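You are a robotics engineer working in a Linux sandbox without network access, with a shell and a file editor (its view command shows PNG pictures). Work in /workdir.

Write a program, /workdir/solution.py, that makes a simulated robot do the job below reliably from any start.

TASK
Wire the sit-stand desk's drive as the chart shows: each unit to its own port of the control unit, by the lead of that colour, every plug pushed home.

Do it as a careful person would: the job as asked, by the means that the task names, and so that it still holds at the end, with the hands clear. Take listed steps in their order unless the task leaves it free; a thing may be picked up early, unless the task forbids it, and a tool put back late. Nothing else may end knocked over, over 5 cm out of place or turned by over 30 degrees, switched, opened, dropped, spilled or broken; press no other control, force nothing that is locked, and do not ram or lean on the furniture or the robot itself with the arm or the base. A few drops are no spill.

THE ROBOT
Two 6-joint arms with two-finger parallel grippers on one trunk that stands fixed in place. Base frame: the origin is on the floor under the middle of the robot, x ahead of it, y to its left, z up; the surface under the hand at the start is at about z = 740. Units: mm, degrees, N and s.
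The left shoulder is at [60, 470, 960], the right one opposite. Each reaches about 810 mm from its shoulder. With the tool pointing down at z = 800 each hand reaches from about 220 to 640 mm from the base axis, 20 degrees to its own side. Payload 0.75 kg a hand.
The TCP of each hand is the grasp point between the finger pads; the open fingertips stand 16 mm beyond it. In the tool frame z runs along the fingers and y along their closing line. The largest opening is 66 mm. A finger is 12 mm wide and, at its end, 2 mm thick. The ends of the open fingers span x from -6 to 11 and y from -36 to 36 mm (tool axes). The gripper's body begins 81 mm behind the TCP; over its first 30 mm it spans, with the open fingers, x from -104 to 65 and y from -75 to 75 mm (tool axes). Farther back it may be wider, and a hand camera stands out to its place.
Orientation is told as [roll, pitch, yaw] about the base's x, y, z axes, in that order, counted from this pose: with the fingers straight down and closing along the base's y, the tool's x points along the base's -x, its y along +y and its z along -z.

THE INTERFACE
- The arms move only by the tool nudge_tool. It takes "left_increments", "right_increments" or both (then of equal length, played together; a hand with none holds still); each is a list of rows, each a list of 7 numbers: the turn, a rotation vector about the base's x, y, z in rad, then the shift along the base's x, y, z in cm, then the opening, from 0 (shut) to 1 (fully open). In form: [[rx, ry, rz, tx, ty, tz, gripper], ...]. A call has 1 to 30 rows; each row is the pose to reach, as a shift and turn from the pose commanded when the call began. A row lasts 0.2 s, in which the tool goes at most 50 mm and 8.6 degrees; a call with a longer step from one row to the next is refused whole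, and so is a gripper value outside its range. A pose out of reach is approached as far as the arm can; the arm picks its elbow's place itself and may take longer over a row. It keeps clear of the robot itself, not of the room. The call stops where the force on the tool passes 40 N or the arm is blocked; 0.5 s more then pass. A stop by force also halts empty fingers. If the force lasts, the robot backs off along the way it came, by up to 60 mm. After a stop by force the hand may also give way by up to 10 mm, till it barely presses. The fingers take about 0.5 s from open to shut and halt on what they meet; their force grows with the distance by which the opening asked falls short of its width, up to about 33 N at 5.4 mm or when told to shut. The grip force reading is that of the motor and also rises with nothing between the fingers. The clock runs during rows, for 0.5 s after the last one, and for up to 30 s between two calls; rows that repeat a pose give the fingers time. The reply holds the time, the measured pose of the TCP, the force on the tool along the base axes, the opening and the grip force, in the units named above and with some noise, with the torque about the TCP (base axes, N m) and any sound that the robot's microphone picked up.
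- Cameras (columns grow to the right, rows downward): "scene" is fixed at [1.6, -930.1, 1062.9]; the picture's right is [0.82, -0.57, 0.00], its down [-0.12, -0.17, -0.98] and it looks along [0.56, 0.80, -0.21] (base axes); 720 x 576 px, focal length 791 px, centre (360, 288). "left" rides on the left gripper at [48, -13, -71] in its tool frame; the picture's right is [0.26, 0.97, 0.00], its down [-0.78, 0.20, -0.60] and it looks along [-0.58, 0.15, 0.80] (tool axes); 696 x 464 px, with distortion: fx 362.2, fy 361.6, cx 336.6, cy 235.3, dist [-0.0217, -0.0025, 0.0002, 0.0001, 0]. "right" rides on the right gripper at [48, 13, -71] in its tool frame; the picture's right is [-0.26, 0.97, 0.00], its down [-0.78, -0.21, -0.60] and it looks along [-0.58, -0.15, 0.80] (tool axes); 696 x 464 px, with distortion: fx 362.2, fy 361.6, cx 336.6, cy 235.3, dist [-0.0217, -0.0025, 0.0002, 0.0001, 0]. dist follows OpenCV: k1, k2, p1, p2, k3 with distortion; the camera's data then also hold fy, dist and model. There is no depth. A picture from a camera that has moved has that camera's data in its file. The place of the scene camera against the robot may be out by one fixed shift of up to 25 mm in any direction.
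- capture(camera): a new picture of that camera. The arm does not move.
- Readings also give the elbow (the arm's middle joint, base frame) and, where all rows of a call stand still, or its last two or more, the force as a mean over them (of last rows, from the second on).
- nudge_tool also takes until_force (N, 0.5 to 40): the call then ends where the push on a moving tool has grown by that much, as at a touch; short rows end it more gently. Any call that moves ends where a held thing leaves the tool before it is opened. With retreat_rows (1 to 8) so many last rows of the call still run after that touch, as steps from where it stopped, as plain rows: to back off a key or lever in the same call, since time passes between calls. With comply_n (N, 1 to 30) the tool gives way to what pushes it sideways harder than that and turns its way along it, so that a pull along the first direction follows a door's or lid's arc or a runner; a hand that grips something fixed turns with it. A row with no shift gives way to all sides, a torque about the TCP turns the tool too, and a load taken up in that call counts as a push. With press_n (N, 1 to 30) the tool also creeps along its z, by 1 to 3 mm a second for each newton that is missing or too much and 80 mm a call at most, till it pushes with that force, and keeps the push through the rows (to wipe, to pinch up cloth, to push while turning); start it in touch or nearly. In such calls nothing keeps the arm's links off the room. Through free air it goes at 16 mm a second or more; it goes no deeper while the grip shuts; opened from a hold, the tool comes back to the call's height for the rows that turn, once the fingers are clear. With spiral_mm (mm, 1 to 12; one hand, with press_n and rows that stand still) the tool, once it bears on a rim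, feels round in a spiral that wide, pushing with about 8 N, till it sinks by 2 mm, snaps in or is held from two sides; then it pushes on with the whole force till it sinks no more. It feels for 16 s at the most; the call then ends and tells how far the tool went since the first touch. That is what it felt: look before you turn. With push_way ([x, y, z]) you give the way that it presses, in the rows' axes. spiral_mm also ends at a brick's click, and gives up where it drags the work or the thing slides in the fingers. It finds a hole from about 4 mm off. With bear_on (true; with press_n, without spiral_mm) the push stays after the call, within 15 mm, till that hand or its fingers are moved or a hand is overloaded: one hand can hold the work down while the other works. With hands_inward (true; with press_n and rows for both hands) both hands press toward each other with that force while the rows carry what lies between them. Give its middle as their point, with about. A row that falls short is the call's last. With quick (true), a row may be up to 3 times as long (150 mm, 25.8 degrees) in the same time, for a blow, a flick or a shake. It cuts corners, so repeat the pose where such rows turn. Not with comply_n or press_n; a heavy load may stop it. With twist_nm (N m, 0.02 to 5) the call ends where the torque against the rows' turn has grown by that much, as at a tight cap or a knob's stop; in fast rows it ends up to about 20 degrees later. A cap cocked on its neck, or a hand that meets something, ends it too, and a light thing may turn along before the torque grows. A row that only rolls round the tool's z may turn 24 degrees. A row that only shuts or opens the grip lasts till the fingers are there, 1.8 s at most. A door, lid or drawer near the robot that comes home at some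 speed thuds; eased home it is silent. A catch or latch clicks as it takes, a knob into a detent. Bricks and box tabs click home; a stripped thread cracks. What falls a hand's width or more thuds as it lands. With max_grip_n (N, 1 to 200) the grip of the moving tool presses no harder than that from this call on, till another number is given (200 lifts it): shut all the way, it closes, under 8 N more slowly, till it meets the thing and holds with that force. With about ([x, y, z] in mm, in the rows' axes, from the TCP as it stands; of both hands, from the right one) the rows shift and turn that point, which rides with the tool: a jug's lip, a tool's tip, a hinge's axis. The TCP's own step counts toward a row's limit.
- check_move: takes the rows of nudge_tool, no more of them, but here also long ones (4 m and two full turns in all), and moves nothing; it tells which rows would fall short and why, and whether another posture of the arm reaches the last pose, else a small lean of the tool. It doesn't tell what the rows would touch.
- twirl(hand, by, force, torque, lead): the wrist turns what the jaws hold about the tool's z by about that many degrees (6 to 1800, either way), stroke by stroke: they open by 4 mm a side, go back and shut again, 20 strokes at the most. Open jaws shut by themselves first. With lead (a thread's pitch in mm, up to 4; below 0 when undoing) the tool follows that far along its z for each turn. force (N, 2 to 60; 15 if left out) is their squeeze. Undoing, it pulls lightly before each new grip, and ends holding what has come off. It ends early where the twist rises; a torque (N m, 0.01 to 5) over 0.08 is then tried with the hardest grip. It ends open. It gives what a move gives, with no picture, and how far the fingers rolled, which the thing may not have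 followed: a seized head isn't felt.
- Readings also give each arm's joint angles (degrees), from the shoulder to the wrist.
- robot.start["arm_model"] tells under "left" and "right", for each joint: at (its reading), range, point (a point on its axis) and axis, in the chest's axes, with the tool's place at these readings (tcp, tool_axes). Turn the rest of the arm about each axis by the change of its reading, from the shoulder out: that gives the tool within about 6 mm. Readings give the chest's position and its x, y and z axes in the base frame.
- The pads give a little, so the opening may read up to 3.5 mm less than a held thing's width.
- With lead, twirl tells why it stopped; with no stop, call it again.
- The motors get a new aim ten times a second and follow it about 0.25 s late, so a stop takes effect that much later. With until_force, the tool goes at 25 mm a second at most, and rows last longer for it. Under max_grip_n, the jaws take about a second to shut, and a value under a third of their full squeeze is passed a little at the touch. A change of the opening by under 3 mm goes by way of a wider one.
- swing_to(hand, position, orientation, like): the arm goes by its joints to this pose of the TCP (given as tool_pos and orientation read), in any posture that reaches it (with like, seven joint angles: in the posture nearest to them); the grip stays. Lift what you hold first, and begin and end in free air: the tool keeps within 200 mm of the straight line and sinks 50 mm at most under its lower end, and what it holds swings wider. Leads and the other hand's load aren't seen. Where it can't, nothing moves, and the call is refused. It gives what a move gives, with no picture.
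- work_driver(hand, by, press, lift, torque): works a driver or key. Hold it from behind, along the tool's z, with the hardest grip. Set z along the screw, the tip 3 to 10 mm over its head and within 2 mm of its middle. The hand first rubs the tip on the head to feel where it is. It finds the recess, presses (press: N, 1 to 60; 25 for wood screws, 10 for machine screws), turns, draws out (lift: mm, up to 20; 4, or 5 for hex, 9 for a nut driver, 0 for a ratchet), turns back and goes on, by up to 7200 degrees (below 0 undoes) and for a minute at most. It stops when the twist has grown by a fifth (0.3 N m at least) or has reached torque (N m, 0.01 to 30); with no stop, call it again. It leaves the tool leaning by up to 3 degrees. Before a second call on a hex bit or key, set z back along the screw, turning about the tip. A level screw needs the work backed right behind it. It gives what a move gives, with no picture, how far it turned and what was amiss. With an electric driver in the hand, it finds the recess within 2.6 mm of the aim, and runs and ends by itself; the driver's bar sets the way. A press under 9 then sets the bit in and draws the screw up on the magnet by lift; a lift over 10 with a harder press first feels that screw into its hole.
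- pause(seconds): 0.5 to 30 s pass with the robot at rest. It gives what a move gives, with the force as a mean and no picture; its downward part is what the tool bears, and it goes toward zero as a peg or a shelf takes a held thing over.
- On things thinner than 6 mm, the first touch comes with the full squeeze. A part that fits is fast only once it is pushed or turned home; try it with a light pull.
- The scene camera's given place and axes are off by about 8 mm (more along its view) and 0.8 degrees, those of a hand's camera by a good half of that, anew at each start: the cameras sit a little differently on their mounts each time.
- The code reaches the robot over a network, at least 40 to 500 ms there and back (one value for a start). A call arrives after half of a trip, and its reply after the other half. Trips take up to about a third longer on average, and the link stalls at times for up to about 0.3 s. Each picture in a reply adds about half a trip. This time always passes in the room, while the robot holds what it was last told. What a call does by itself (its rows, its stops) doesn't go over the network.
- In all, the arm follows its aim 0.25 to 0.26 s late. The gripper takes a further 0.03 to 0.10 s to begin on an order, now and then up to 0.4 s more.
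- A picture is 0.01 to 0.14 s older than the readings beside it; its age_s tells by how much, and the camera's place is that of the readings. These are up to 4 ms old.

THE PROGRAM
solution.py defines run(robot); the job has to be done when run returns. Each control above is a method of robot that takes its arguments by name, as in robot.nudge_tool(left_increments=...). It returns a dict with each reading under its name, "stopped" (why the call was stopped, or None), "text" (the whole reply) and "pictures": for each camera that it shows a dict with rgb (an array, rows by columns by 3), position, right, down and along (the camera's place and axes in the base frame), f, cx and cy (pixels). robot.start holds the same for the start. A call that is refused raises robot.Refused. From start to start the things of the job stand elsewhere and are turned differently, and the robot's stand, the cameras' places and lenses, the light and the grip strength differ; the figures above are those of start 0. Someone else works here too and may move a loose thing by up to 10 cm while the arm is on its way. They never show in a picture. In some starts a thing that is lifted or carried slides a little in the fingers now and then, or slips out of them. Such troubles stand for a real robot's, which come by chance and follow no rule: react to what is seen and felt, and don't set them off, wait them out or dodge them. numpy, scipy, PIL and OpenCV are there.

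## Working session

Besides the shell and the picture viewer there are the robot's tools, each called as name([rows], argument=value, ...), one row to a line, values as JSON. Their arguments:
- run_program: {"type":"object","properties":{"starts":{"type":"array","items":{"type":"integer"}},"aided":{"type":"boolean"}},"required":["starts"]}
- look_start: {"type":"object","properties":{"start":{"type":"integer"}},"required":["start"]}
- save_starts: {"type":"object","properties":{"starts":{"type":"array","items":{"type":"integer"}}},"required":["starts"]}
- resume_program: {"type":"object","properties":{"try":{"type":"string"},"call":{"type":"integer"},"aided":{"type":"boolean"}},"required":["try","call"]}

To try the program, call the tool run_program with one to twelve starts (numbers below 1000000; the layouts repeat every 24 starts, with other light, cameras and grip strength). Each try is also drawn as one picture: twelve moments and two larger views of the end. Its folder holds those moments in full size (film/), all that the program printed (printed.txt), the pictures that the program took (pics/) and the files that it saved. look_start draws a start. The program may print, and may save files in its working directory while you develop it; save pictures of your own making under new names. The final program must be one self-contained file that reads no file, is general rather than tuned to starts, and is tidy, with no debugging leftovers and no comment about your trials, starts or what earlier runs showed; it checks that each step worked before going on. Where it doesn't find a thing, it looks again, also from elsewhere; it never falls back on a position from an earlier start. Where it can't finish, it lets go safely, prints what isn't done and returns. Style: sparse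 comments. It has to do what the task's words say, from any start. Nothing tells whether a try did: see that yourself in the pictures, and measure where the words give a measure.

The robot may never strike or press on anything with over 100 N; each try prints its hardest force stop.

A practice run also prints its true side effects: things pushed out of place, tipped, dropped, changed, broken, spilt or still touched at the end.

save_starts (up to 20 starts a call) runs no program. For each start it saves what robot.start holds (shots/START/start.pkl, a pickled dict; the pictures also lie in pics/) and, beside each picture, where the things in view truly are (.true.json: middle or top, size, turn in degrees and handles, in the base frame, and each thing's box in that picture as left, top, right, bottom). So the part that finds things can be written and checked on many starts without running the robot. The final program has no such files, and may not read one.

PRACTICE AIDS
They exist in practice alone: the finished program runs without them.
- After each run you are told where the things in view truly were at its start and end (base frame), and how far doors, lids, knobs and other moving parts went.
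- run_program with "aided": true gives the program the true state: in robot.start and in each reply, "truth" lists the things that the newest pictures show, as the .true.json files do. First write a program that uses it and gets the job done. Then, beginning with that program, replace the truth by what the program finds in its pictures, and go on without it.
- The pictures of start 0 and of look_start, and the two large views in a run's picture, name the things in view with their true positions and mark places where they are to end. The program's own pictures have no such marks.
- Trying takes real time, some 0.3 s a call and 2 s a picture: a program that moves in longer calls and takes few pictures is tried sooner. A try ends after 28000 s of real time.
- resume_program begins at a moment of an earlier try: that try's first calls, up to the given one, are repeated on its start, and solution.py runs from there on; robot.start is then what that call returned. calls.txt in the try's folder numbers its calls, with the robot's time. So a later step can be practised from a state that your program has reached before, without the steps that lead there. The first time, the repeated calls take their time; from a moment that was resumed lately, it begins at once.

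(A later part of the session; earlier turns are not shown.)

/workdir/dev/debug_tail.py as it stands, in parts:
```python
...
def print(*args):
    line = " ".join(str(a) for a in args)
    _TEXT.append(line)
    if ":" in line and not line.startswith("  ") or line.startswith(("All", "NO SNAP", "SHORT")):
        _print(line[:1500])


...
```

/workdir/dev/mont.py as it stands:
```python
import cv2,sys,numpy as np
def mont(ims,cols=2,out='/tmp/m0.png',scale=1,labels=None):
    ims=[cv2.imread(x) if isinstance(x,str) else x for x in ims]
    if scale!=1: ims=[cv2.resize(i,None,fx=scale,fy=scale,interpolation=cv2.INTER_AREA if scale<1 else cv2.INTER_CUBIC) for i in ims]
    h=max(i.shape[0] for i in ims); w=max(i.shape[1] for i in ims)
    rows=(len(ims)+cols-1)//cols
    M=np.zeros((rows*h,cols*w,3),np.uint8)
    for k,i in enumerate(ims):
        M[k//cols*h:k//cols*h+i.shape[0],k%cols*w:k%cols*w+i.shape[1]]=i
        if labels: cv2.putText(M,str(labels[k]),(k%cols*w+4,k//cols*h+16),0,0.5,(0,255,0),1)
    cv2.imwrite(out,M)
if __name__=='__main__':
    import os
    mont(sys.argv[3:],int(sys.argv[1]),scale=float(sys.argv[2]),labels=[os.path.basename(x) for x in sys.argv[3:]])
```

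run_program(starts=[70,71,1080,2017,3002,4011,5020,6005,7014,8023,9008,10017])

```text
start 70: the program ran to its end; ended at 897 s after 653 calls; force stops 0; side effects: none; picture: runs/023_start70/film.png
truly, at the start (base frame, mm): motor lead middle [304.0, 320.0, 743.0]; motor lead plug middle [426.0, 525.0, 748.0], turned -88.0 degrees; motor lead plug middle [440.0, 135.0, 748.0], turned -87.0 degrees; red lead middle [321.0, 190.0, 745.0]; red lead plug middle [444.0, 309.0, 746.0], turned -101.0 degrees; red lead plug middle [392.0, 35.0, 746.0], turned -99.0 degrees; yellow lead middle [358.0, 321.0, 743.0]; yellow lead plug middle [454.0, 373.0, 746.0], turned -113.0 degrees; yellow lead plug middle [393.0, 213.0, 746.0], turned -113.0 degrees; motor lead middle [220.0, -206.0, 719.0]; motor lead plug middle [352.0, -394.0, 749.0], turned -90.0 degrees; motor lead plug middle [335.0, -7.0, 750.0], turned -85.0 degrees; blue lead middle [249.0, -155.0, 742.0]; blue lead plug middle [308.0, -317.0, 746.0], turned -106.0 degrees; blue lead plug middle [386.0, -49.0, 746.0], turned -106.0 degrees; white lead middle [311.0, -155.0, 743.0]
truly, at the end (base frame, mm): motor lead middle [340.0, 284.0, 754.0]; motor lead plug middle [471.0, 425.0, 783.0], turned -90.0 degrees; motor lead plug middle [471.0, 95.0, 782.0], turned -90.0 degrees; red lead middle [358.0, 221.0, 761.0]; red lead plug middle [470.0, 315.0, 783.0], turned -90.0 degrees; red lead plug middle [471.0, 135.0, 782.0], turned -89.0 degrees; yellow lead middle [401.0, 140.0, 775.0]; yellow lead plug middle [472.0, 225.0, 782.0], turned -89.0 degrees; yellow lead plug middle [472.0, 55.0, 782.0], turned -90.0 degrees; motor lead middle [331.0, -187.0, 754.0]; motor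 lead plug middle [471.0, -355.0, 783.0], turned -90.0 degrees; motor lead plug middle [471.0, -24.0, 782.0], turned -91.0 degrees; blue lead middle [359.0, -152.0, 760.0]; blue lead plug middle [472.0, -245.0, 783.0], turned -90.0 degrees; blue lead plug middle [472.0, -65.0, 782.0], turned -91.0 degrees; white lead middle [401.0, -69.0, 776.0]
All twelve plugs are home.

start 71: the program ran to its end; ended at 1013 s after 720 calls; force stops 0; side effects: none; picture: runs/023_start71/film.png
truly, at the start (base frame, mm): motor lead middle [343.0, 260.0, 743.0]; motor lead plug middle [482.0, 447.0, 748.0], turned -93.0 degrees; motor lead plug middle [459.0, 58.0, 748.0], turned -93.0 degrees; red lead middle [406.0, 211.0, 743.0]; red lead plug middle [502.0, 378.0, 746.0], turned -93.0 degrees; red lead plug middle [487.0, 98.0, 746.0], turned -93.0 degrees; yellow lead middle [340.0, 186.0, 743.0]; yellow lead plug middle [403.0, 278.0, 746.0], turned -84.0 degrees; yellow lead plug middle [420.0, 109.0, 746.0], turned -84.0 degrees; motor lead middle [357.0, -252.0, 743.0]; motor lead plug middle [494.0, -441.0, 748.0], turned -88.0 degrees; motor lead plug middle [476.0, -51.0, 748.0], turned -87.0 degrees; blue lead middle [310.0, -252.0, 744.0]; blue lead plug middle [398.0, -401.0, 747.0], turned -96.0 degrees; blue lead plug middle [424.0, -122.0, 747.0], turned -96.0 degrees; white lead middle [393.0, -317.0, 743.0]
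truly, at the end (base frame, mm): motor lead middle [384.0, 221.0, 754.0]; motor lead plug middle [521.0, 375.0, 783.0], turned -90.0 degrees; motor lead plug middle [521.0, 45.0, 782.0], turned -90.0 degrees; red lead middle [433.0, 121.0, 771.0]; red lead plug middle [521.0, 265.0, 782.0], turned -90.0 degrees; red lead plug middle [520.0, 84.0, 782.0], turned -88.0 degrees; yellow lead middle [451.0, 89.0, 775.0]; yellow lead plug middle [522.0, 175.0, 782.0], turned -90.0 degrees; yellow lead plug middle [522.0, 5.0, 782.0], turned -90.0 degrees; motor lead middle [382.0, -242.0, 753.0]; motor lead plug middle [521.0, -405.0, 782.0], turned -90.0 degrees; motor lead plug middle [521.0, -75.0, 782.0], turned -90.0 degrees; blue lead middle [408.0, -203.0, 760.0]; blue lead plug middle [522.0, -295.0, 783.0], turned -90.0 degrees; blue lead plug middle [522.0, -115.0, 782.0], turned -90.0 degrees; white lead middle [451.0, -119.0, 775.0]
All twelve plugs are home.

start 1080: the program ran to its end; ended at 860 s after 697 calls; force stops 1, the hardest at 40 N; side effects: none; picture: runs/023_start1080/film.png
truly, at the start (base frame, mm): motor lead middle [350.0, 120.0, 743.0]; motor lead plug middle [467.0, 323.0, 748.0], turned -86.0 degrees; motor lead plug middle [487.0, -67.0, 748.0], turned -84.0 degrees; red lead middle [305.0, 84.0, 745.0]; red lead plug middle [407.0, 225.0, 747.0], turned -88.0 degrees; red lead plug middle [400.0, -41.0, 747.0], turned -80.0 degrees; yellow lead middle [404.0, 32.0, 743.0]; yellow lead plug middle [428.0, 140.0, 746.0], turned -63.0 degrees; yellow lead plug middle [507.0, -11.0, 746.0], turned -62.0 degrees; motor lead middle [455.0, -345.0, 742.0]; motor lead plug middle [499.0, -551.0, 748.0],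 turned -89.0 degrees; motor lead plug middle [497.0, -161.0, 748.0], turned -90.0 degrees; blue lead middle [306.0, -327.0, 743.0]; blue lead plug middle [435.0, -442.0, 746.0], turned -78.0 degrees; blue lead plug middle [376.0, -169.0, 746.0], turned -78.0 degrees; white lead middle [368.0, -419.0, 744.0]
truly, at the end (base frame, mm): motor lead middle [388.0, 86.0, 754.0]; motor lead plug middle [521.0, 225.0, 783.0], turned -90.0 degrees; motor lead plug middle [521.0, -105.0, 782.0], turned -91.0 degrees; red lead middle [408.0, 21.0, 761.0]; red lead plug middle [521.0, 115.0, 783.0], turned -90.0 degrees; red lead plug middle [521.0, -65.0, 782.0], turned -89.0 degrees; yellow lead middle [451.0, -60.0, 775.0]; yellow lead plug middle [522.0, 25.0, 782.0], turned -90.0 degrees; yellow lead plug middle [522.0, -145.0, 782.0], turned -90.0 degrees; motor lead middle [459.0, -365.0, 755.0]; motor lead plug middle [521.0, -555.0, 782.0], turned -90.0 degrees; motor lead plug middle [521.0, -224.0, 783.0], turned -92.0 degrees; blue lead middle [408.0, -353.0, 759.0]; blue lead plug middle [522.0, -445.0, 782.0], turned -90.0 degrees; blue lead plug middle [522.0, -265.0, 782.0], turned -90.0 degrees; white lead middle [449.0, -273.0, 776.0]
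All twelve plugs are home.

start 2017: the program ran to its end; ended at 950 s after 657 calls; force stops 0; side effects: none; picture: runs/023_start2017/film.png
truly, at the start (base frame, mm): motor lead middle [246.0, 188.0, 743.0]; motor lead plug middle [341.0, 400.0, 748.0], turned -81.0 degrees; motor lead plug middle [403.0, 15.0, 748.0], turned -81.0 degrees; red lead middle [239.0, 69.0, 744.0]; red lead plug middle [339.0, 209.0, 747.0], turned -91.0 degrees; red lead plug middle [339.0, -71.0, 746.0], turned -90.0 degrees; yellow lead middle [276.0, 203.0, 743.0]; yellow lead plug middle [366.0, 278.0, 746.0], turned -95.0 degrees; yellow lead plug middle [328.0, 102.0, 746.0], turned -104.0 degrees; motor lead middle [235.0, -330.0, 743.0]; motor lead plug middle [376.0, -519.0, 748.0], turned -87.0 degrees; motor lead plug middle [349.0, -130.0, 748.0], turned -86.0 degrees; blue lead middle [224.0, -298.0, 745.0]; blue lead plug middle [312.0, -447.0, 746.0], turned -96.0 degrees; blue lead plug middle [337.0, -168.0, 746.0], turned -95.0 degrees; white lead middle [280.0, -293.0, 743.0]
truly, at the end (base frame, mm): motor lead middle [281.0, 162.0, 754.0]; motor lead plug middle [421.0, 325.0, 782.0], turned -90.0 degrees; motor lead plug middle [421.0, -5.0, 782.0], turned -90.0 degrees; red lead middle [309.0, 122.0, 760.0]; red lead plug middle [420.0, 215.0, 783.0], turned -90.0 degrees; red lead plug middle [421.0, 35.0, 782.0], turned -89.0 degrees; yellow lead middle [351.0, 40.0, 776.0]; yellow lead plug middle [422.0, 125.0, 782.0], turned -90.0 degrees; yellow lead plug middle [422.0, -45.0, 782.0], turned -90.0 degrees; motor lead middle [282.0, -292.0, 754.0]; motor lead plug middle [421.0, -455.0, 783.0], turned -90.0 degrees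; motor lead plug middle [421.0, -125.0, 782.0], turned -90.0 degrees; blue lead middle [309.0, -254.0, 760.0]; blue lead plug middle [422.0, -345.0, 783.0], turned -90.0 degrees; blue lead plug middle [422.0, -165.0, 782.0], turned -91.0 degrees; white lead middle [350.0, -170.0, 775.0]
All twelve plugs are home.

start 3002: the program ran to its end; ended at 1174 s after 705 calls; force stops 1, the hardest at 40 N; side effects: none; picture: runs/023_start3002/film.png
truly, at the start (base frame, mm): motor lead middle [293.0, 188.0, 742.0]; motor lead plug middle [390.0, 400.0, 748.0], turned -81.0 degrees; motor lead plug middle [449.0, 14.0, 748.0], turned -81.0 degrees; red lead middle [354.0, 227.0, 743.0]; red lead plug middle [453.0, 368.0, 746.0], turned -87.0 degrees; red lead plug middle [457.0, 89.0, 746.0], turned -92.0 degrees; yellow lead middle [365.0, 214.0, 743.0]; yellow lead plug middle [422.0, 302.0, 746.0], turned -86.0 degrees; yellow lead plug middle [452.0, 145.0, 746.0], turned -80.0 degrees; motor lead middle [301.0, -196.0, 742.0]; motor lead plug middle [370.0, -421.0, 748.0], turned -106.0 degrees; motor lead plug middle [480.0, -47.0, 748.0], turned -106.0 degrees; blue lead middle [305.0, -220.0, 743.0]; blue lead plug middle [391.0, -370.0, 746.0], turned -96.0 degrees; blue lead plug middle [421.0, -92.0, 746.0], turned -97.0 degrees; white lead middle [358.0, -298.0, 743.0]
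truly, at the end (base frame, mm): motor lead middle [381.0, 206.0, 754.0]; motor lead plug middle [521.0, 375.0, 783.0], turned -90.0 degrees; motor lead plug middle [521.0, 45.0, 782.0], turned -90.0 degrees; red lead middle [409.0, 171.0, 759.0]; red lead plug middle [521.0, 265.0, 782.0], turned -90.0 degrees; red lead plug middle [520.0, 84.0, 782.0], turned -88.0 degrees; yellow lead middle [451.0, 90.0, 775.0]; yellow lead plug middle [522.0, 175.0, 782.0], turned -90.0 degrees; yellow lead plug middle [522.0, 5.0, 782.0], turned -89.0 degrees; motor lead middle [382.0, -234.0, 754.0]; motor lead plug middle [521.0, -405.0, 783.0], turned -90.0 degrees; motor lead plug middle [521.0, -75.0, 782.0], turned -91.0 degrees; blue lead middle [409.0, -203.0, 760.0]; blue lead plug middle [522.0, -295.0, 783.0], turned -90.0 degrees; blue lead plug middle [522.0, -115.0, 782.0], turned -91.0 degrees; white lead middle [451.0, -107.0, 774.0]
All twelve plugs are home.

start 4011: the program ran to its end; ended at 977 s after 761 calls; force stops 0; side effects: none; picture: runs/023_start4011/film.png
truly, at the start (base frame, mm): motor lead middle [318.0, 68.0, 743.0]; motor lead plug middle [485.0, 233.0, 748.0], turned -102.0 degrees; motor lead plug middle [402.0, -148.0, 748.0], turned -105.0 degrees; red lead middle [321.0, 59.0, 745.0]; red lead plug middle [405.0, 197.0, 747.0], turned -93.0 degrees; red lead plug middle [433.0, -81.0, 746.0], turned -89.0 degrees; yellow lead middle [353.0, 18.0, 743.0]; yellow lead plug middle [391.0, 123.0, 746.0], turned -70.0 degrees; yellow lead plug middle [449.0, -37.0, 746.0], turned -70.0 degrees; motor lead middle [282.0, -380.0, 739.0]; motor lead plug middle [368.0, -597.0, 748.0], turned -102.0 degrees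; motor lead plug middle [447.0, -215.0, 748.0], turned -102.0 degrees; blue lead middle [329.0, -371.0, 743.0]; blue lead plug middle [392.0, -532.0, 746.0], turned -105.0 degrees; blue lead plug middle [463.0, -261.0, 746.0], turned -105.0 degrees; white lead middle [372.0, -388.0, 743.0]
truly, at the end (base frame, mm): motor lead middle [382.0, 57.0, 753.0]; motor lead plug middle [521.0, 225.0, 782.0], turned -90.0 degrees; motor lead plug middle [521.0, -105.0, 782.0], turned -90.0 degrees; red lead middle [409.0, 20.0, 759.0]; red lead plug middle [521.0, 115.0, 782.0], turned -90.0 degrees; red lead plug middle [521.0, -65.0, 782.0], turned -89.0 degrees; yellow lead middle [451.0, -60.0, 776.0]; yellow lead plug middle [522.0, 25.0, 782.0], turned -90.0 degrees; yellow lead plug middle [522.0, -145.0, 783.0], turned -90.0 degrees; motor lead middle [381.0, -386.0, 754.0]; motor lead plug middle [521.0, -555.0, 783.0], turned -90.0 degrees; motor lead plug middle [521.0, -225.0, 783.0], turned -90.0 degrees; blue lead middle [409.0, -353.0, 759.0]; blue lead plug middle [523.0, -445.0, 782.0], turned -90.0 degrees; blue lead plug middle [523.0, -265.0, 782.0], turned -90.0 degrees; white lead middle [451.0, -269.0, 776.0]
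left column: it won't go in
All twelve plugs are home.

start 5020: the program ran to its end; ended at 990 s after 780 calls; force stops 0; side effects: none; picture: runs/023_start5020/film.png
truly, at the start (base frame, mm): motor lead middle [235.0, 246.0, 739.0]; motor lead plug middle [383.0, 425.0, 748.0], turned -96.0 degrees; motor lead plug middle [341.0, 38.0, 748.0], turned -96.0 degrees; red lead middle [278.0, 220.0, 743.0]; red lead plug middle [381.0, 357.0, 746.0], turned -91.0 degrees; red lead plug middle [374.0, 77.0, 746.0], turned -91.0 degrees; yellow lead middle [363.0, 204.0, 743.0]; yellow lead plug middle [430.0, 294.0, 746.0], turned -86.0 degrees; yellow lead plug middle [441.0, 124.0, 746.0], turned -86.0 degrees; motor lead middle [301.0, -226.0, 743.0]; motor lead plug middle [404.0, -437.0, 748.0], turned -98.0 degrees; motor lead plug middle [456.0, -50.0, 748.0], turned -98.0 degrees; blue lead middle [302.0, -248.0, 743.0]; blue lead plug middle [393.0, -394.0, 746.0], turned -94.0 degrees; blue lead plug middle [412.0, -115.0, 746.0], turned -95.0 degrees; white lead middle [337.0, -246.0, 743.0]
truly, at the end (base frame, mm): motor lead middle [331.0, 212.0, 754.0]; motor lead plug middle [471.0, 375.0, 783.0], turned -89.0 degrees; motor lead plug middle [471.0, 45.0, 782.0], turned -90.0 degrees; red lead middle [360.0, 170.0, 759.0]; red lead plug middle [471.0, 265.0, 783.0], turned -90.0 degrees; red lead plug middle [471.0, 85.0, 782.0], turned -89.0 degrees; yellow lead middle [401.0, 90.0, 775.0]; yellow lead plug middle [472.0, 175.0, 782.0], turned -90.0 degrees; yellow lead plug middle [472.0, 5.0, 782.0], turned -90.0 degrees; motor lead middle [331.0, -237.0, 754.0]; motor lead plug middle [471.0, -405.0,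 783.0], turned -91.0 degrees; motor lead plug middle [471.0, -75.0, 782.0], turned -90.0 degrees; blue lead middle [359.0, -201.0, 760.0]; blue lead plug middle [472.0, -295.0, 783.0], turned -90.0 degrees; blue lead plug middle [472.0, -115.0, 782.0], turned -91.0 degrees; white lead middle [400.0, -120.0, 776.0]
M1: it won't go in
All twelve plugs are home.

start 6005: the program ran to its end; ended at 1177 s after 828 calls; force stops 0; side effects: none; picture: runs/023_start6005/film.png
truly, at the start (base frame, mm): motor lead middle [278.0, 194.0, 743.0]; motor lead plug middle [432.0, 373.0, 748.0], turned -96.0 degrees; motor lead plug middle [373.0, -12.0, 748.0], turned -95.0 degrees; red lead middle [230.0, 173.0, 740.0]; red lead plug middle [329.0, 309.0, 747.0], turned -90.0 degrees; red lead plug middle [332.0, 51.0, 747.0], turned -79.0 degrees; yellow lead middle [379.0, 114.0, 743.0]; yellow lead plug middle [455.0, 195.0, 746.0], turned -93.0 degrees; yellow lead plug middle [446.0, 25.0, 746.0], turned -93.0 degrees; motor lead middle [266.0, -291.0, 743.0]; motor lead plug middle [410.0, -479.0, 748.0], turned -86.0 degrees; motor lead plug middle [383.0, -90.0, 748.0], turned -87.0 degrees; blue lead middle [270.0, -238.0, 744.0]; blue lead plug middle [428.0, -310.0, 746.0], turned -60.0 degrees; blue lead plug middle [290.0, -66.0, 746.0], turned -61.0 degrees; white lead middle [285.0, -294.0, 745.0]
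truly, at the end (base frame, mm): motor lead middle [335.0, 178.0, 754.0]; motor lead plug middle [471.0, 325.0, 783.0], turned -89.0 degrees; motor lead plug middle [471.0, -5.0, 782.0], turned -90.0 degrees; red lead middle [359.0, 122.0, 761.0]; red lead plug middle [471.0, 215.0, 783.0], turned -90.0 degrees; red lead plug middle [470.0, 34.0, 782.0], turned -88.0 degrees; yellow lead middle [401.0, 40.0, 775.0]; yellow lead plug middle [472.0, 125.0, 782.0], turned -90.0 degrees; yellow lead plug middle [472.0, -45.0, 782.0], turned -90.0 degrees; motor lead middle [331.0, -286.0, 754.0]; motor lead plug middle [471.0, -455.0, 783.0], turned -90.0 degrees; motor lead plug middle [471.0, -125.0, 782.0], turned -90.0 degrees; blue lead middle [359.0, -252.0, 759.0]; blue lead plug middle [472.0, -345.0, 782.0], turned -90.0 degrees; blue lead plug middle [472.0, -165.0, 782.0], turned -91.0 degrees; white lead middle [400.0, -160.0, 772.0]
DC: the fingers missed it
All twelve plugs are home.

start 7014: the program ran to its end; ended at 1020 s after 698 calls; force stops 0; side effects: none; picture: runs/023_start7014/film.png
truly, at the start (base frame, mm): motor lead middle [285.0, 203.0, 743.0]; motor lead plug middle [402.0, 406.0, 748.0], turned -86.0 degrees; motor lead plug middle [428.0, 17.0, 748.0], turned -86.0 degrees; red lead middle [288.0, 203.0, 743.0]; red lead plug middle [373.0, 352.0, 746.0], turned -85.0 degrees; red lead plug middle [402.0, 74.0, 746.0], turned -84.0 degrees; yellow lead middle [313.0, 267.0, 743.0]; yellow lead plug middle [419.0, 299.0, 746.0], turned -123.0 degrees; yellow lead plug middle [326.0, 157.0, 746.0], turned -123.0 degrees; motor lead middle [265.0, -222.0, 742.0]; motor lead plug middle [334.0, -445.0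, 748.0], turned -106.0 degrees; motor lead plug middle [442.0, -70.0, 748.0], turned -106.0 degrees; blue lead middle [315.0, -267.0, 744.0]; blue lead plug middle [411.0, -409.0, 746.0], turned -93.0 degrees; blue lead plug middle [426.0, -130.0, 746.0], turned -91.0 degrees; white lead middle [301.0, -262.0, 743.0]
truly, at the end (base frame, mm): motor lead middle [331.0, 207.0, 754.0]; motor lead plug middle [471.0, 375.0, 783.0], turned -91.0 degrees; motor lead plug middle [471.0, 44.0, 782.0], turned -88.0 degrees; red lead middle [360.0, 168.0, 759.0]; red lead plug middle [471.0, 265.0, 782.0], turned -90.0 degrees; red lead plug middle [471.0, 85.0, 782.0], turned -89.0 degrees; yellow lead middle [401.0, 90.0, 776.0]; yellow lead plug middle [472.0, 175.0, 782.0], turned -90.0 degrees; yellow lead plug middle [472.0, 5.0, 782.0], turned -90.0 degrees; motor lead middle [331.0, -236.0, 754.0]; motor lead plug middle [471.0, -405.0, 783.0], turned -90.0 degrees; motor lead plug middle [471.0, -75.0, 782.0], turned -90.0 degrees; blue lead middle [358.0, -204.0, 760.0]; blue lead plug middle [472.0, -295.0, 782.0], turned -90.0 degrees; blue lead plug middle [473.0, -115.0, 782.0], turned -90.0 degrees; white lead middle [401.0, -119.0, 773.0]
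All twelve plugs are home.

start 8023: the program ran to its end; ended at 971 s after 651 calls; force stops 0; side effects: none; picture: runs/023_start8023/film.png
truly, at the start (base frame, mm): motor lead middle [261.0, 149.0, 743.0]; motor lead plug middle [389.0, 344.0, 748.0], turned -90.0 degrees; motor lead plug middle [390.0, -46.0, 748.0], turned -90.0 degrees; red lead middle [344.0, 159.0, 744.0]; red lead plug middle [429.0, 304.0, 746.0], turned -87.0 degrees; red lead plug middle [457.0, 31.0, 746.0], turned -83.0 degrees; yellow lead middle [328.0, 157.0, 744.0]; yellow lead plug middle [406.0, 240.0, 747.0], turned -91.0 degrees; yellow lead plug middle [394.0, 72.0, 746.0], turned -90.0 degrees; motor lead middle [238.0, -331.0, 741.0]; motor lead plug middle [395.0, -505.0, 748.0], turned -81.0 degrees; motor lead plug middle [334.0, -119.0, 748.0], turned -81.0 degrees; blue lead middle [276.0, -236.0, 744.0]; blue lead plug middle [431.0, -306.0, 746.0], turned -60.0 degrees; blue lead plug middle [301.0, -68.0, 746.0], turned -64.0 degrees; white lead middle [353.0, -283.0, 743.0]
truly, at the end (base frame, mm): motor lead middle [331.0, 159.0, 754.0]; motor lead plug middle [471.0, 325.0, 783.0], turned -90.0 degrees; motor lead plug middle [471.0, -5.0, 783.0], turned -89.0 degrees; red lead middle [387.0, 102.0, 768.0]; red lead plug middle [471.0, 215.0, 782.0], turned -90.0 degrees; red lead plug middle [471.0, 34.0, 782.0], turned -88.0 degrees; yellow lead middle [401.0, 42.0, 774.0]; yellow lead plug middle [473.0, 125.0, 782.0], turned -90.0 degrees; yellow lead plug middle [472.0, -45.0, 782.0], turned -90.0 degrees; motor lead middle [331.0, -293.0, 754.0]; motor lead plug middle [471.0, -455.0, 783.0], turned -90.0 degrees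; motor lead plug middle [471.0, -125.0, 782.0], turned -90.0 degrees; blue lead middle [359.0, -252.0, 760.0]; blue lead plug middle [472.0, -345.0, 783.0], turned -90.0 degrees; blue lead plug middle [472.0, -165.0, 782.0], turned -91.0 degrees; white lead middle [400.0, -170.0, 776.0]
All twelve plugs are home.

start 9008: the program ran to its end; ended at 846 s after 708 calls; force stops 0; side effects: none; picture: runs/023_start9008/film.png
truly, at the start (base frame, mm): motor lead middle [269.0, 85.0, 724.0]; motor lead plug middle [415.0, 264.0, 748.0], turned -92.0 degrees; motor lead plug middle [373.0, -122.0, 749.0], turned -98.0 degrees; red lead middle [371.0, 104.0, 743.0]; red lead plug middle [502.0, 216.0, 746.0], turned -104.0 degrees; red lead plug middle [434.0, -56.0, 746.0], turned -104.0 degrees; yellow lead middle [401.0, 79.0, 743.0]; yellow lead plug middle [475.0, 162.0, 746.0], turned -92.0 degrees; yellow lead plug middle [469.0, -8.0, 746.0], turned -92.0 degrees; motor lead middle [241.0, -385.0, 708.0]; motor lead plug middle [382.0, -562.0, 750.0], turned -87.0 degrees; motor lead plug middle [334.0, -179.0, 750.0], turned -82.0 degrees; blue lead middle [331.0, -416.0, 743.0]; blue lead plug middle [451.0, -540.0, 746.0], turned -82.0 degrees; blue lead plug middle [412.0, -263.0, 746.0], turned -82.0 degrees; white lead middle [408.0, -357.0, 743.0]
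truly, at the end (base frame, mm): motor lead middle [381.0, 60.0, 753.0]; motor lead plug middle [521.0, 225.0, 782.0], turned -90.0 degrees; motor lead plug middle [521.0, -105.0, 782.0], turned -90.0 degrees; red lead middle [409.0, 21.0, 759.0]; red lead plug middle [521.0, 115.0, 782.0], turned -90.0 degrees; red lead plug middle [521.0, -65.0, 782.0], turned -89.0 degrees; yellow lead middle [450.0, -60.0, 775.0]; yellow lead plug middle [522.0, 25.0, 782.0], turned -89.0 degrees; yellow lead plug middle [522.0, -145.0, 782.0], turned -90.0 degrees; motor lead middle [381.0, -387.0, 754.0]; motor lead plug middle [521.0, -555.0, 783.0], turned -90.0 degrees; motor lead plug middle [521.0, -225.0, 782.0], turned -90.0 degrees; blue lead middle [410.0, -349.0, 760.0]; blue lead plug middle [522.0, -445.0, 782.0], turned -90.0 degrees; blue lead plug middle [522.0, -265.0, 782.0], turned -91.0 degrees; white lead middle [451.0, -270.0, 776.0]
All twelve plugs are home.

start 10017: the program ran to its end; ended at 974 s after 650 calls; force stops 0; side effects: none; picture: runs/023_start10017/film.png
truly, at the start (base frame, mm): motor lead middle [258.0, 166.0, 743.0]; motor lead plug middle [375.0, 367.0, 748.0], turned -87.0 degrees; motor lead plug middle [396.0, -23.0, 748.0], turned -87.0 degrees; red lead middle [343.0, 170.0, 743.0]; red lead plug middle [443.0, 310.0, 746.0], turned -90.0 degrees; red lead plug middle [442.0, 30.0, 746.0], turned -90.0 degrees; yellow lead middle [359.0, 160.0, 743.0]; yellow lead plug middle [434.0, 242.0, 746.0], turned -92.0 degrees; yellow lead plug middle [427.0, 72.0, 746.0], turned -92.0 degrees; motor lead middle [356.0, -357.0, 743.0]; motor lead plug middle [512.0, -537.0, 748.0], turned -81.0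 degrees; motor lead plug middle [447.0, -152.0, 748.0], turned -83.0 degrees; blue lead middle [322.0, -197.0, 745.0]; blue lead plug middle [431.0, -339.0, 747.0], turned -94.0 degrees; blue lead plug middle [422.0, -65.0, 746.0], turned -93.0 degrees; white lead middle [355.0, -309.0, 744.0]
truly, at the end (base frame, mm): motor lead middle [331.0, 160.0, 754.0]; motor lead plug middle [471.0, 325.0, 783.0], turned -90.0 degrees; motor lead plug middle [471.0, -5.0, 782.0], turned -90.0 degrees; red lead middle [359.0, 122.0, 759.0]; red lead plug middle [471.0, 215.0, 782.0], turned -90.0 degrees; red lead plug middle [471.0, 35.0, 782.0], turned -89.0 degrees; yellow lead middle [401.0, 40.0, 776.0]; yellow lead plug middle [472.0, 125.0, 782.0], turned -90.0 degrees; yellow lead plug middle [472.0, -45.0, 782.0], turned -90.0 degrees; motor lead middle [332.0, -285.0, 753.0]; motor lead plug middle [472.0, -455.0, 782.0], turned -90.0 degrees; motor lead plug middle [472.0, -125.0, 782.0], turned -90.0 degrees; blue lead middle [360.0, -254.0, 758.0]; blue lead plug middle [472.0, -345.0, 782.0], turned -89.0 degrees; blue lead plug middle [473.0, -165.0, 782.0], turned -90.0 degrees; white lead middle [401.0, -170.0, 775.0]
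All twelve plugs are home.
```

```bash
cd /workdir && cat > dev/t_fin.py <<'EOF'
exec(open('/workdir/dev/lib.py').read())
ims=[];labs=[]
for d in sorted(glob.glob('/workdir/runs/'+sys.argv[1]),key=lambda d:int(d.split('start')[1])):
    fs=sorted(glob.glob(d+'/pics/*.png'),key=lambda f:int(os.path.basename(f).split('_')[0]))
    for f in fs[-3:-1]:
        im=cv2.imread(f); im=(255*(im/255.)**.8).astype(np.uint8); ims.append(im[0:230,130:560]); labs.append(d.split('start')[1])
mont(ims,4,scale=.9,labels=labs)
EOF
python3 dev/t_fin.py '023_*'; head -5 runs/023_start6005/calls.txt | cut -c1-200; for d in runs/023_*; do echo $d $(grep -c -i snap $d/calls.txt) $(grep -i -E "pop|thud|stopped|force on" $d/calls.txt | cut -c1-160); done; cmp solution.py runs/023_start70/solution.py && echo same
```

```text
1 8.6 s nudge_tool
2 10.4 s nudge_tool
3 10.6 s capture
4 15.4 s nudge_tool
5 15.7 s capture
runs/023_start10017 0
runs/023_start1080 0
runs/023_start2017 0
runs/023_start3002 0
runs/023_start4011 0
runs/023_start5020 0
runs/023_start6005 0
runs/023_start70 0
runs/023_start7014 0
runs/023_start71 0
runs/023_start8023 0
runs/023_start9008 0
same
```

View /tmp/m0.png

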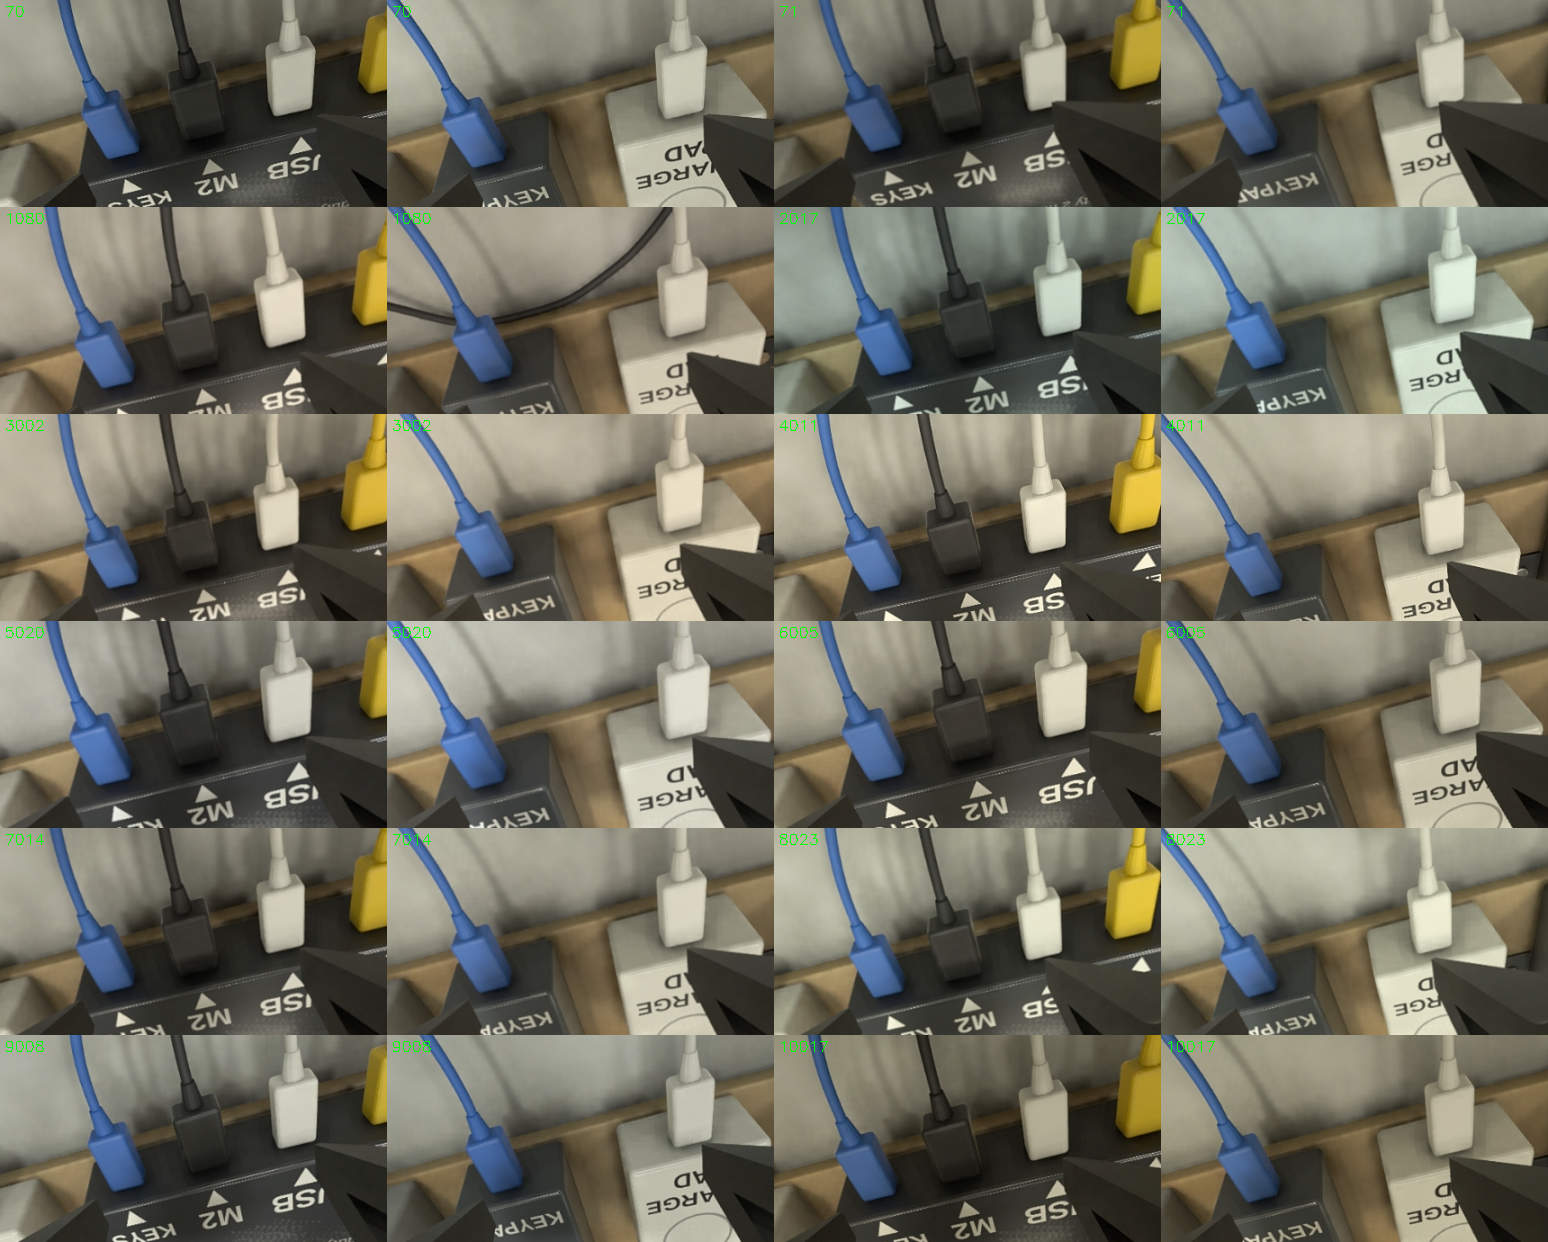

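```bash
cd /workdir && python3 - <<'EOF'
exec(open('/workdir/dev/lib.py').read())
d='runs/023_start6005'
fs=[f for f in sorted(glob.glob(d+'/pics/*.png'),key=lambda f:int(os.path.basename(f).split('_')[0])) if '/000_' not in f]
print(len(fs))
sel=fs[5:47]
mont([cv2.imread(f) for f in sel],7,scale=.33,labels=[os.path.basename(f)[:-4] for f in sel])
EOF
```

```text
113
```

View /tmp/m0.png

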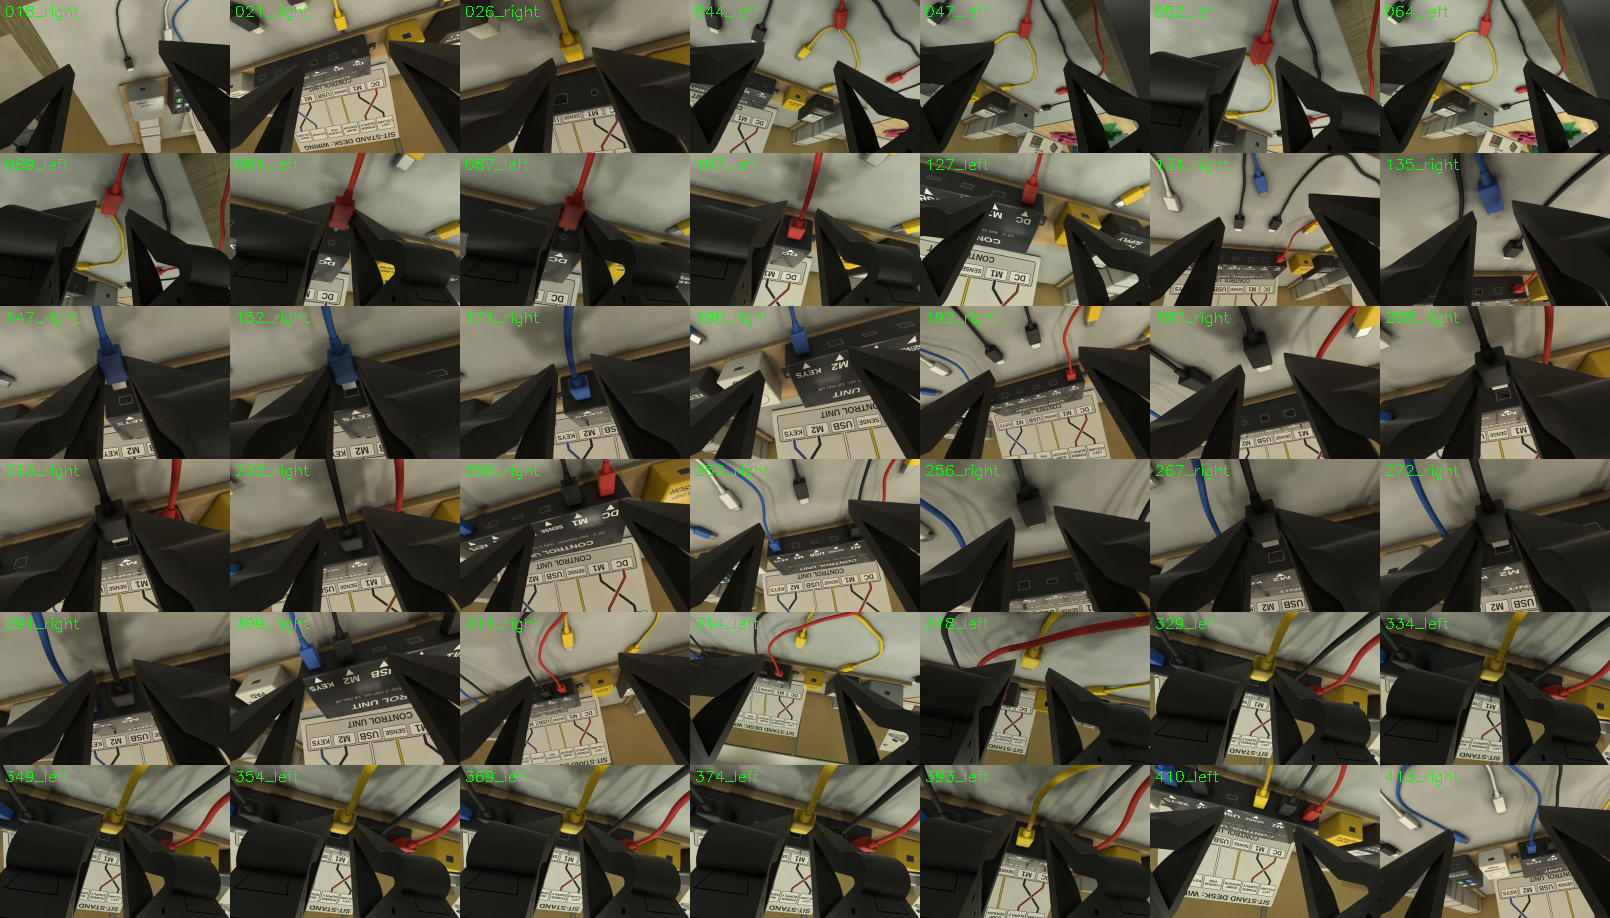

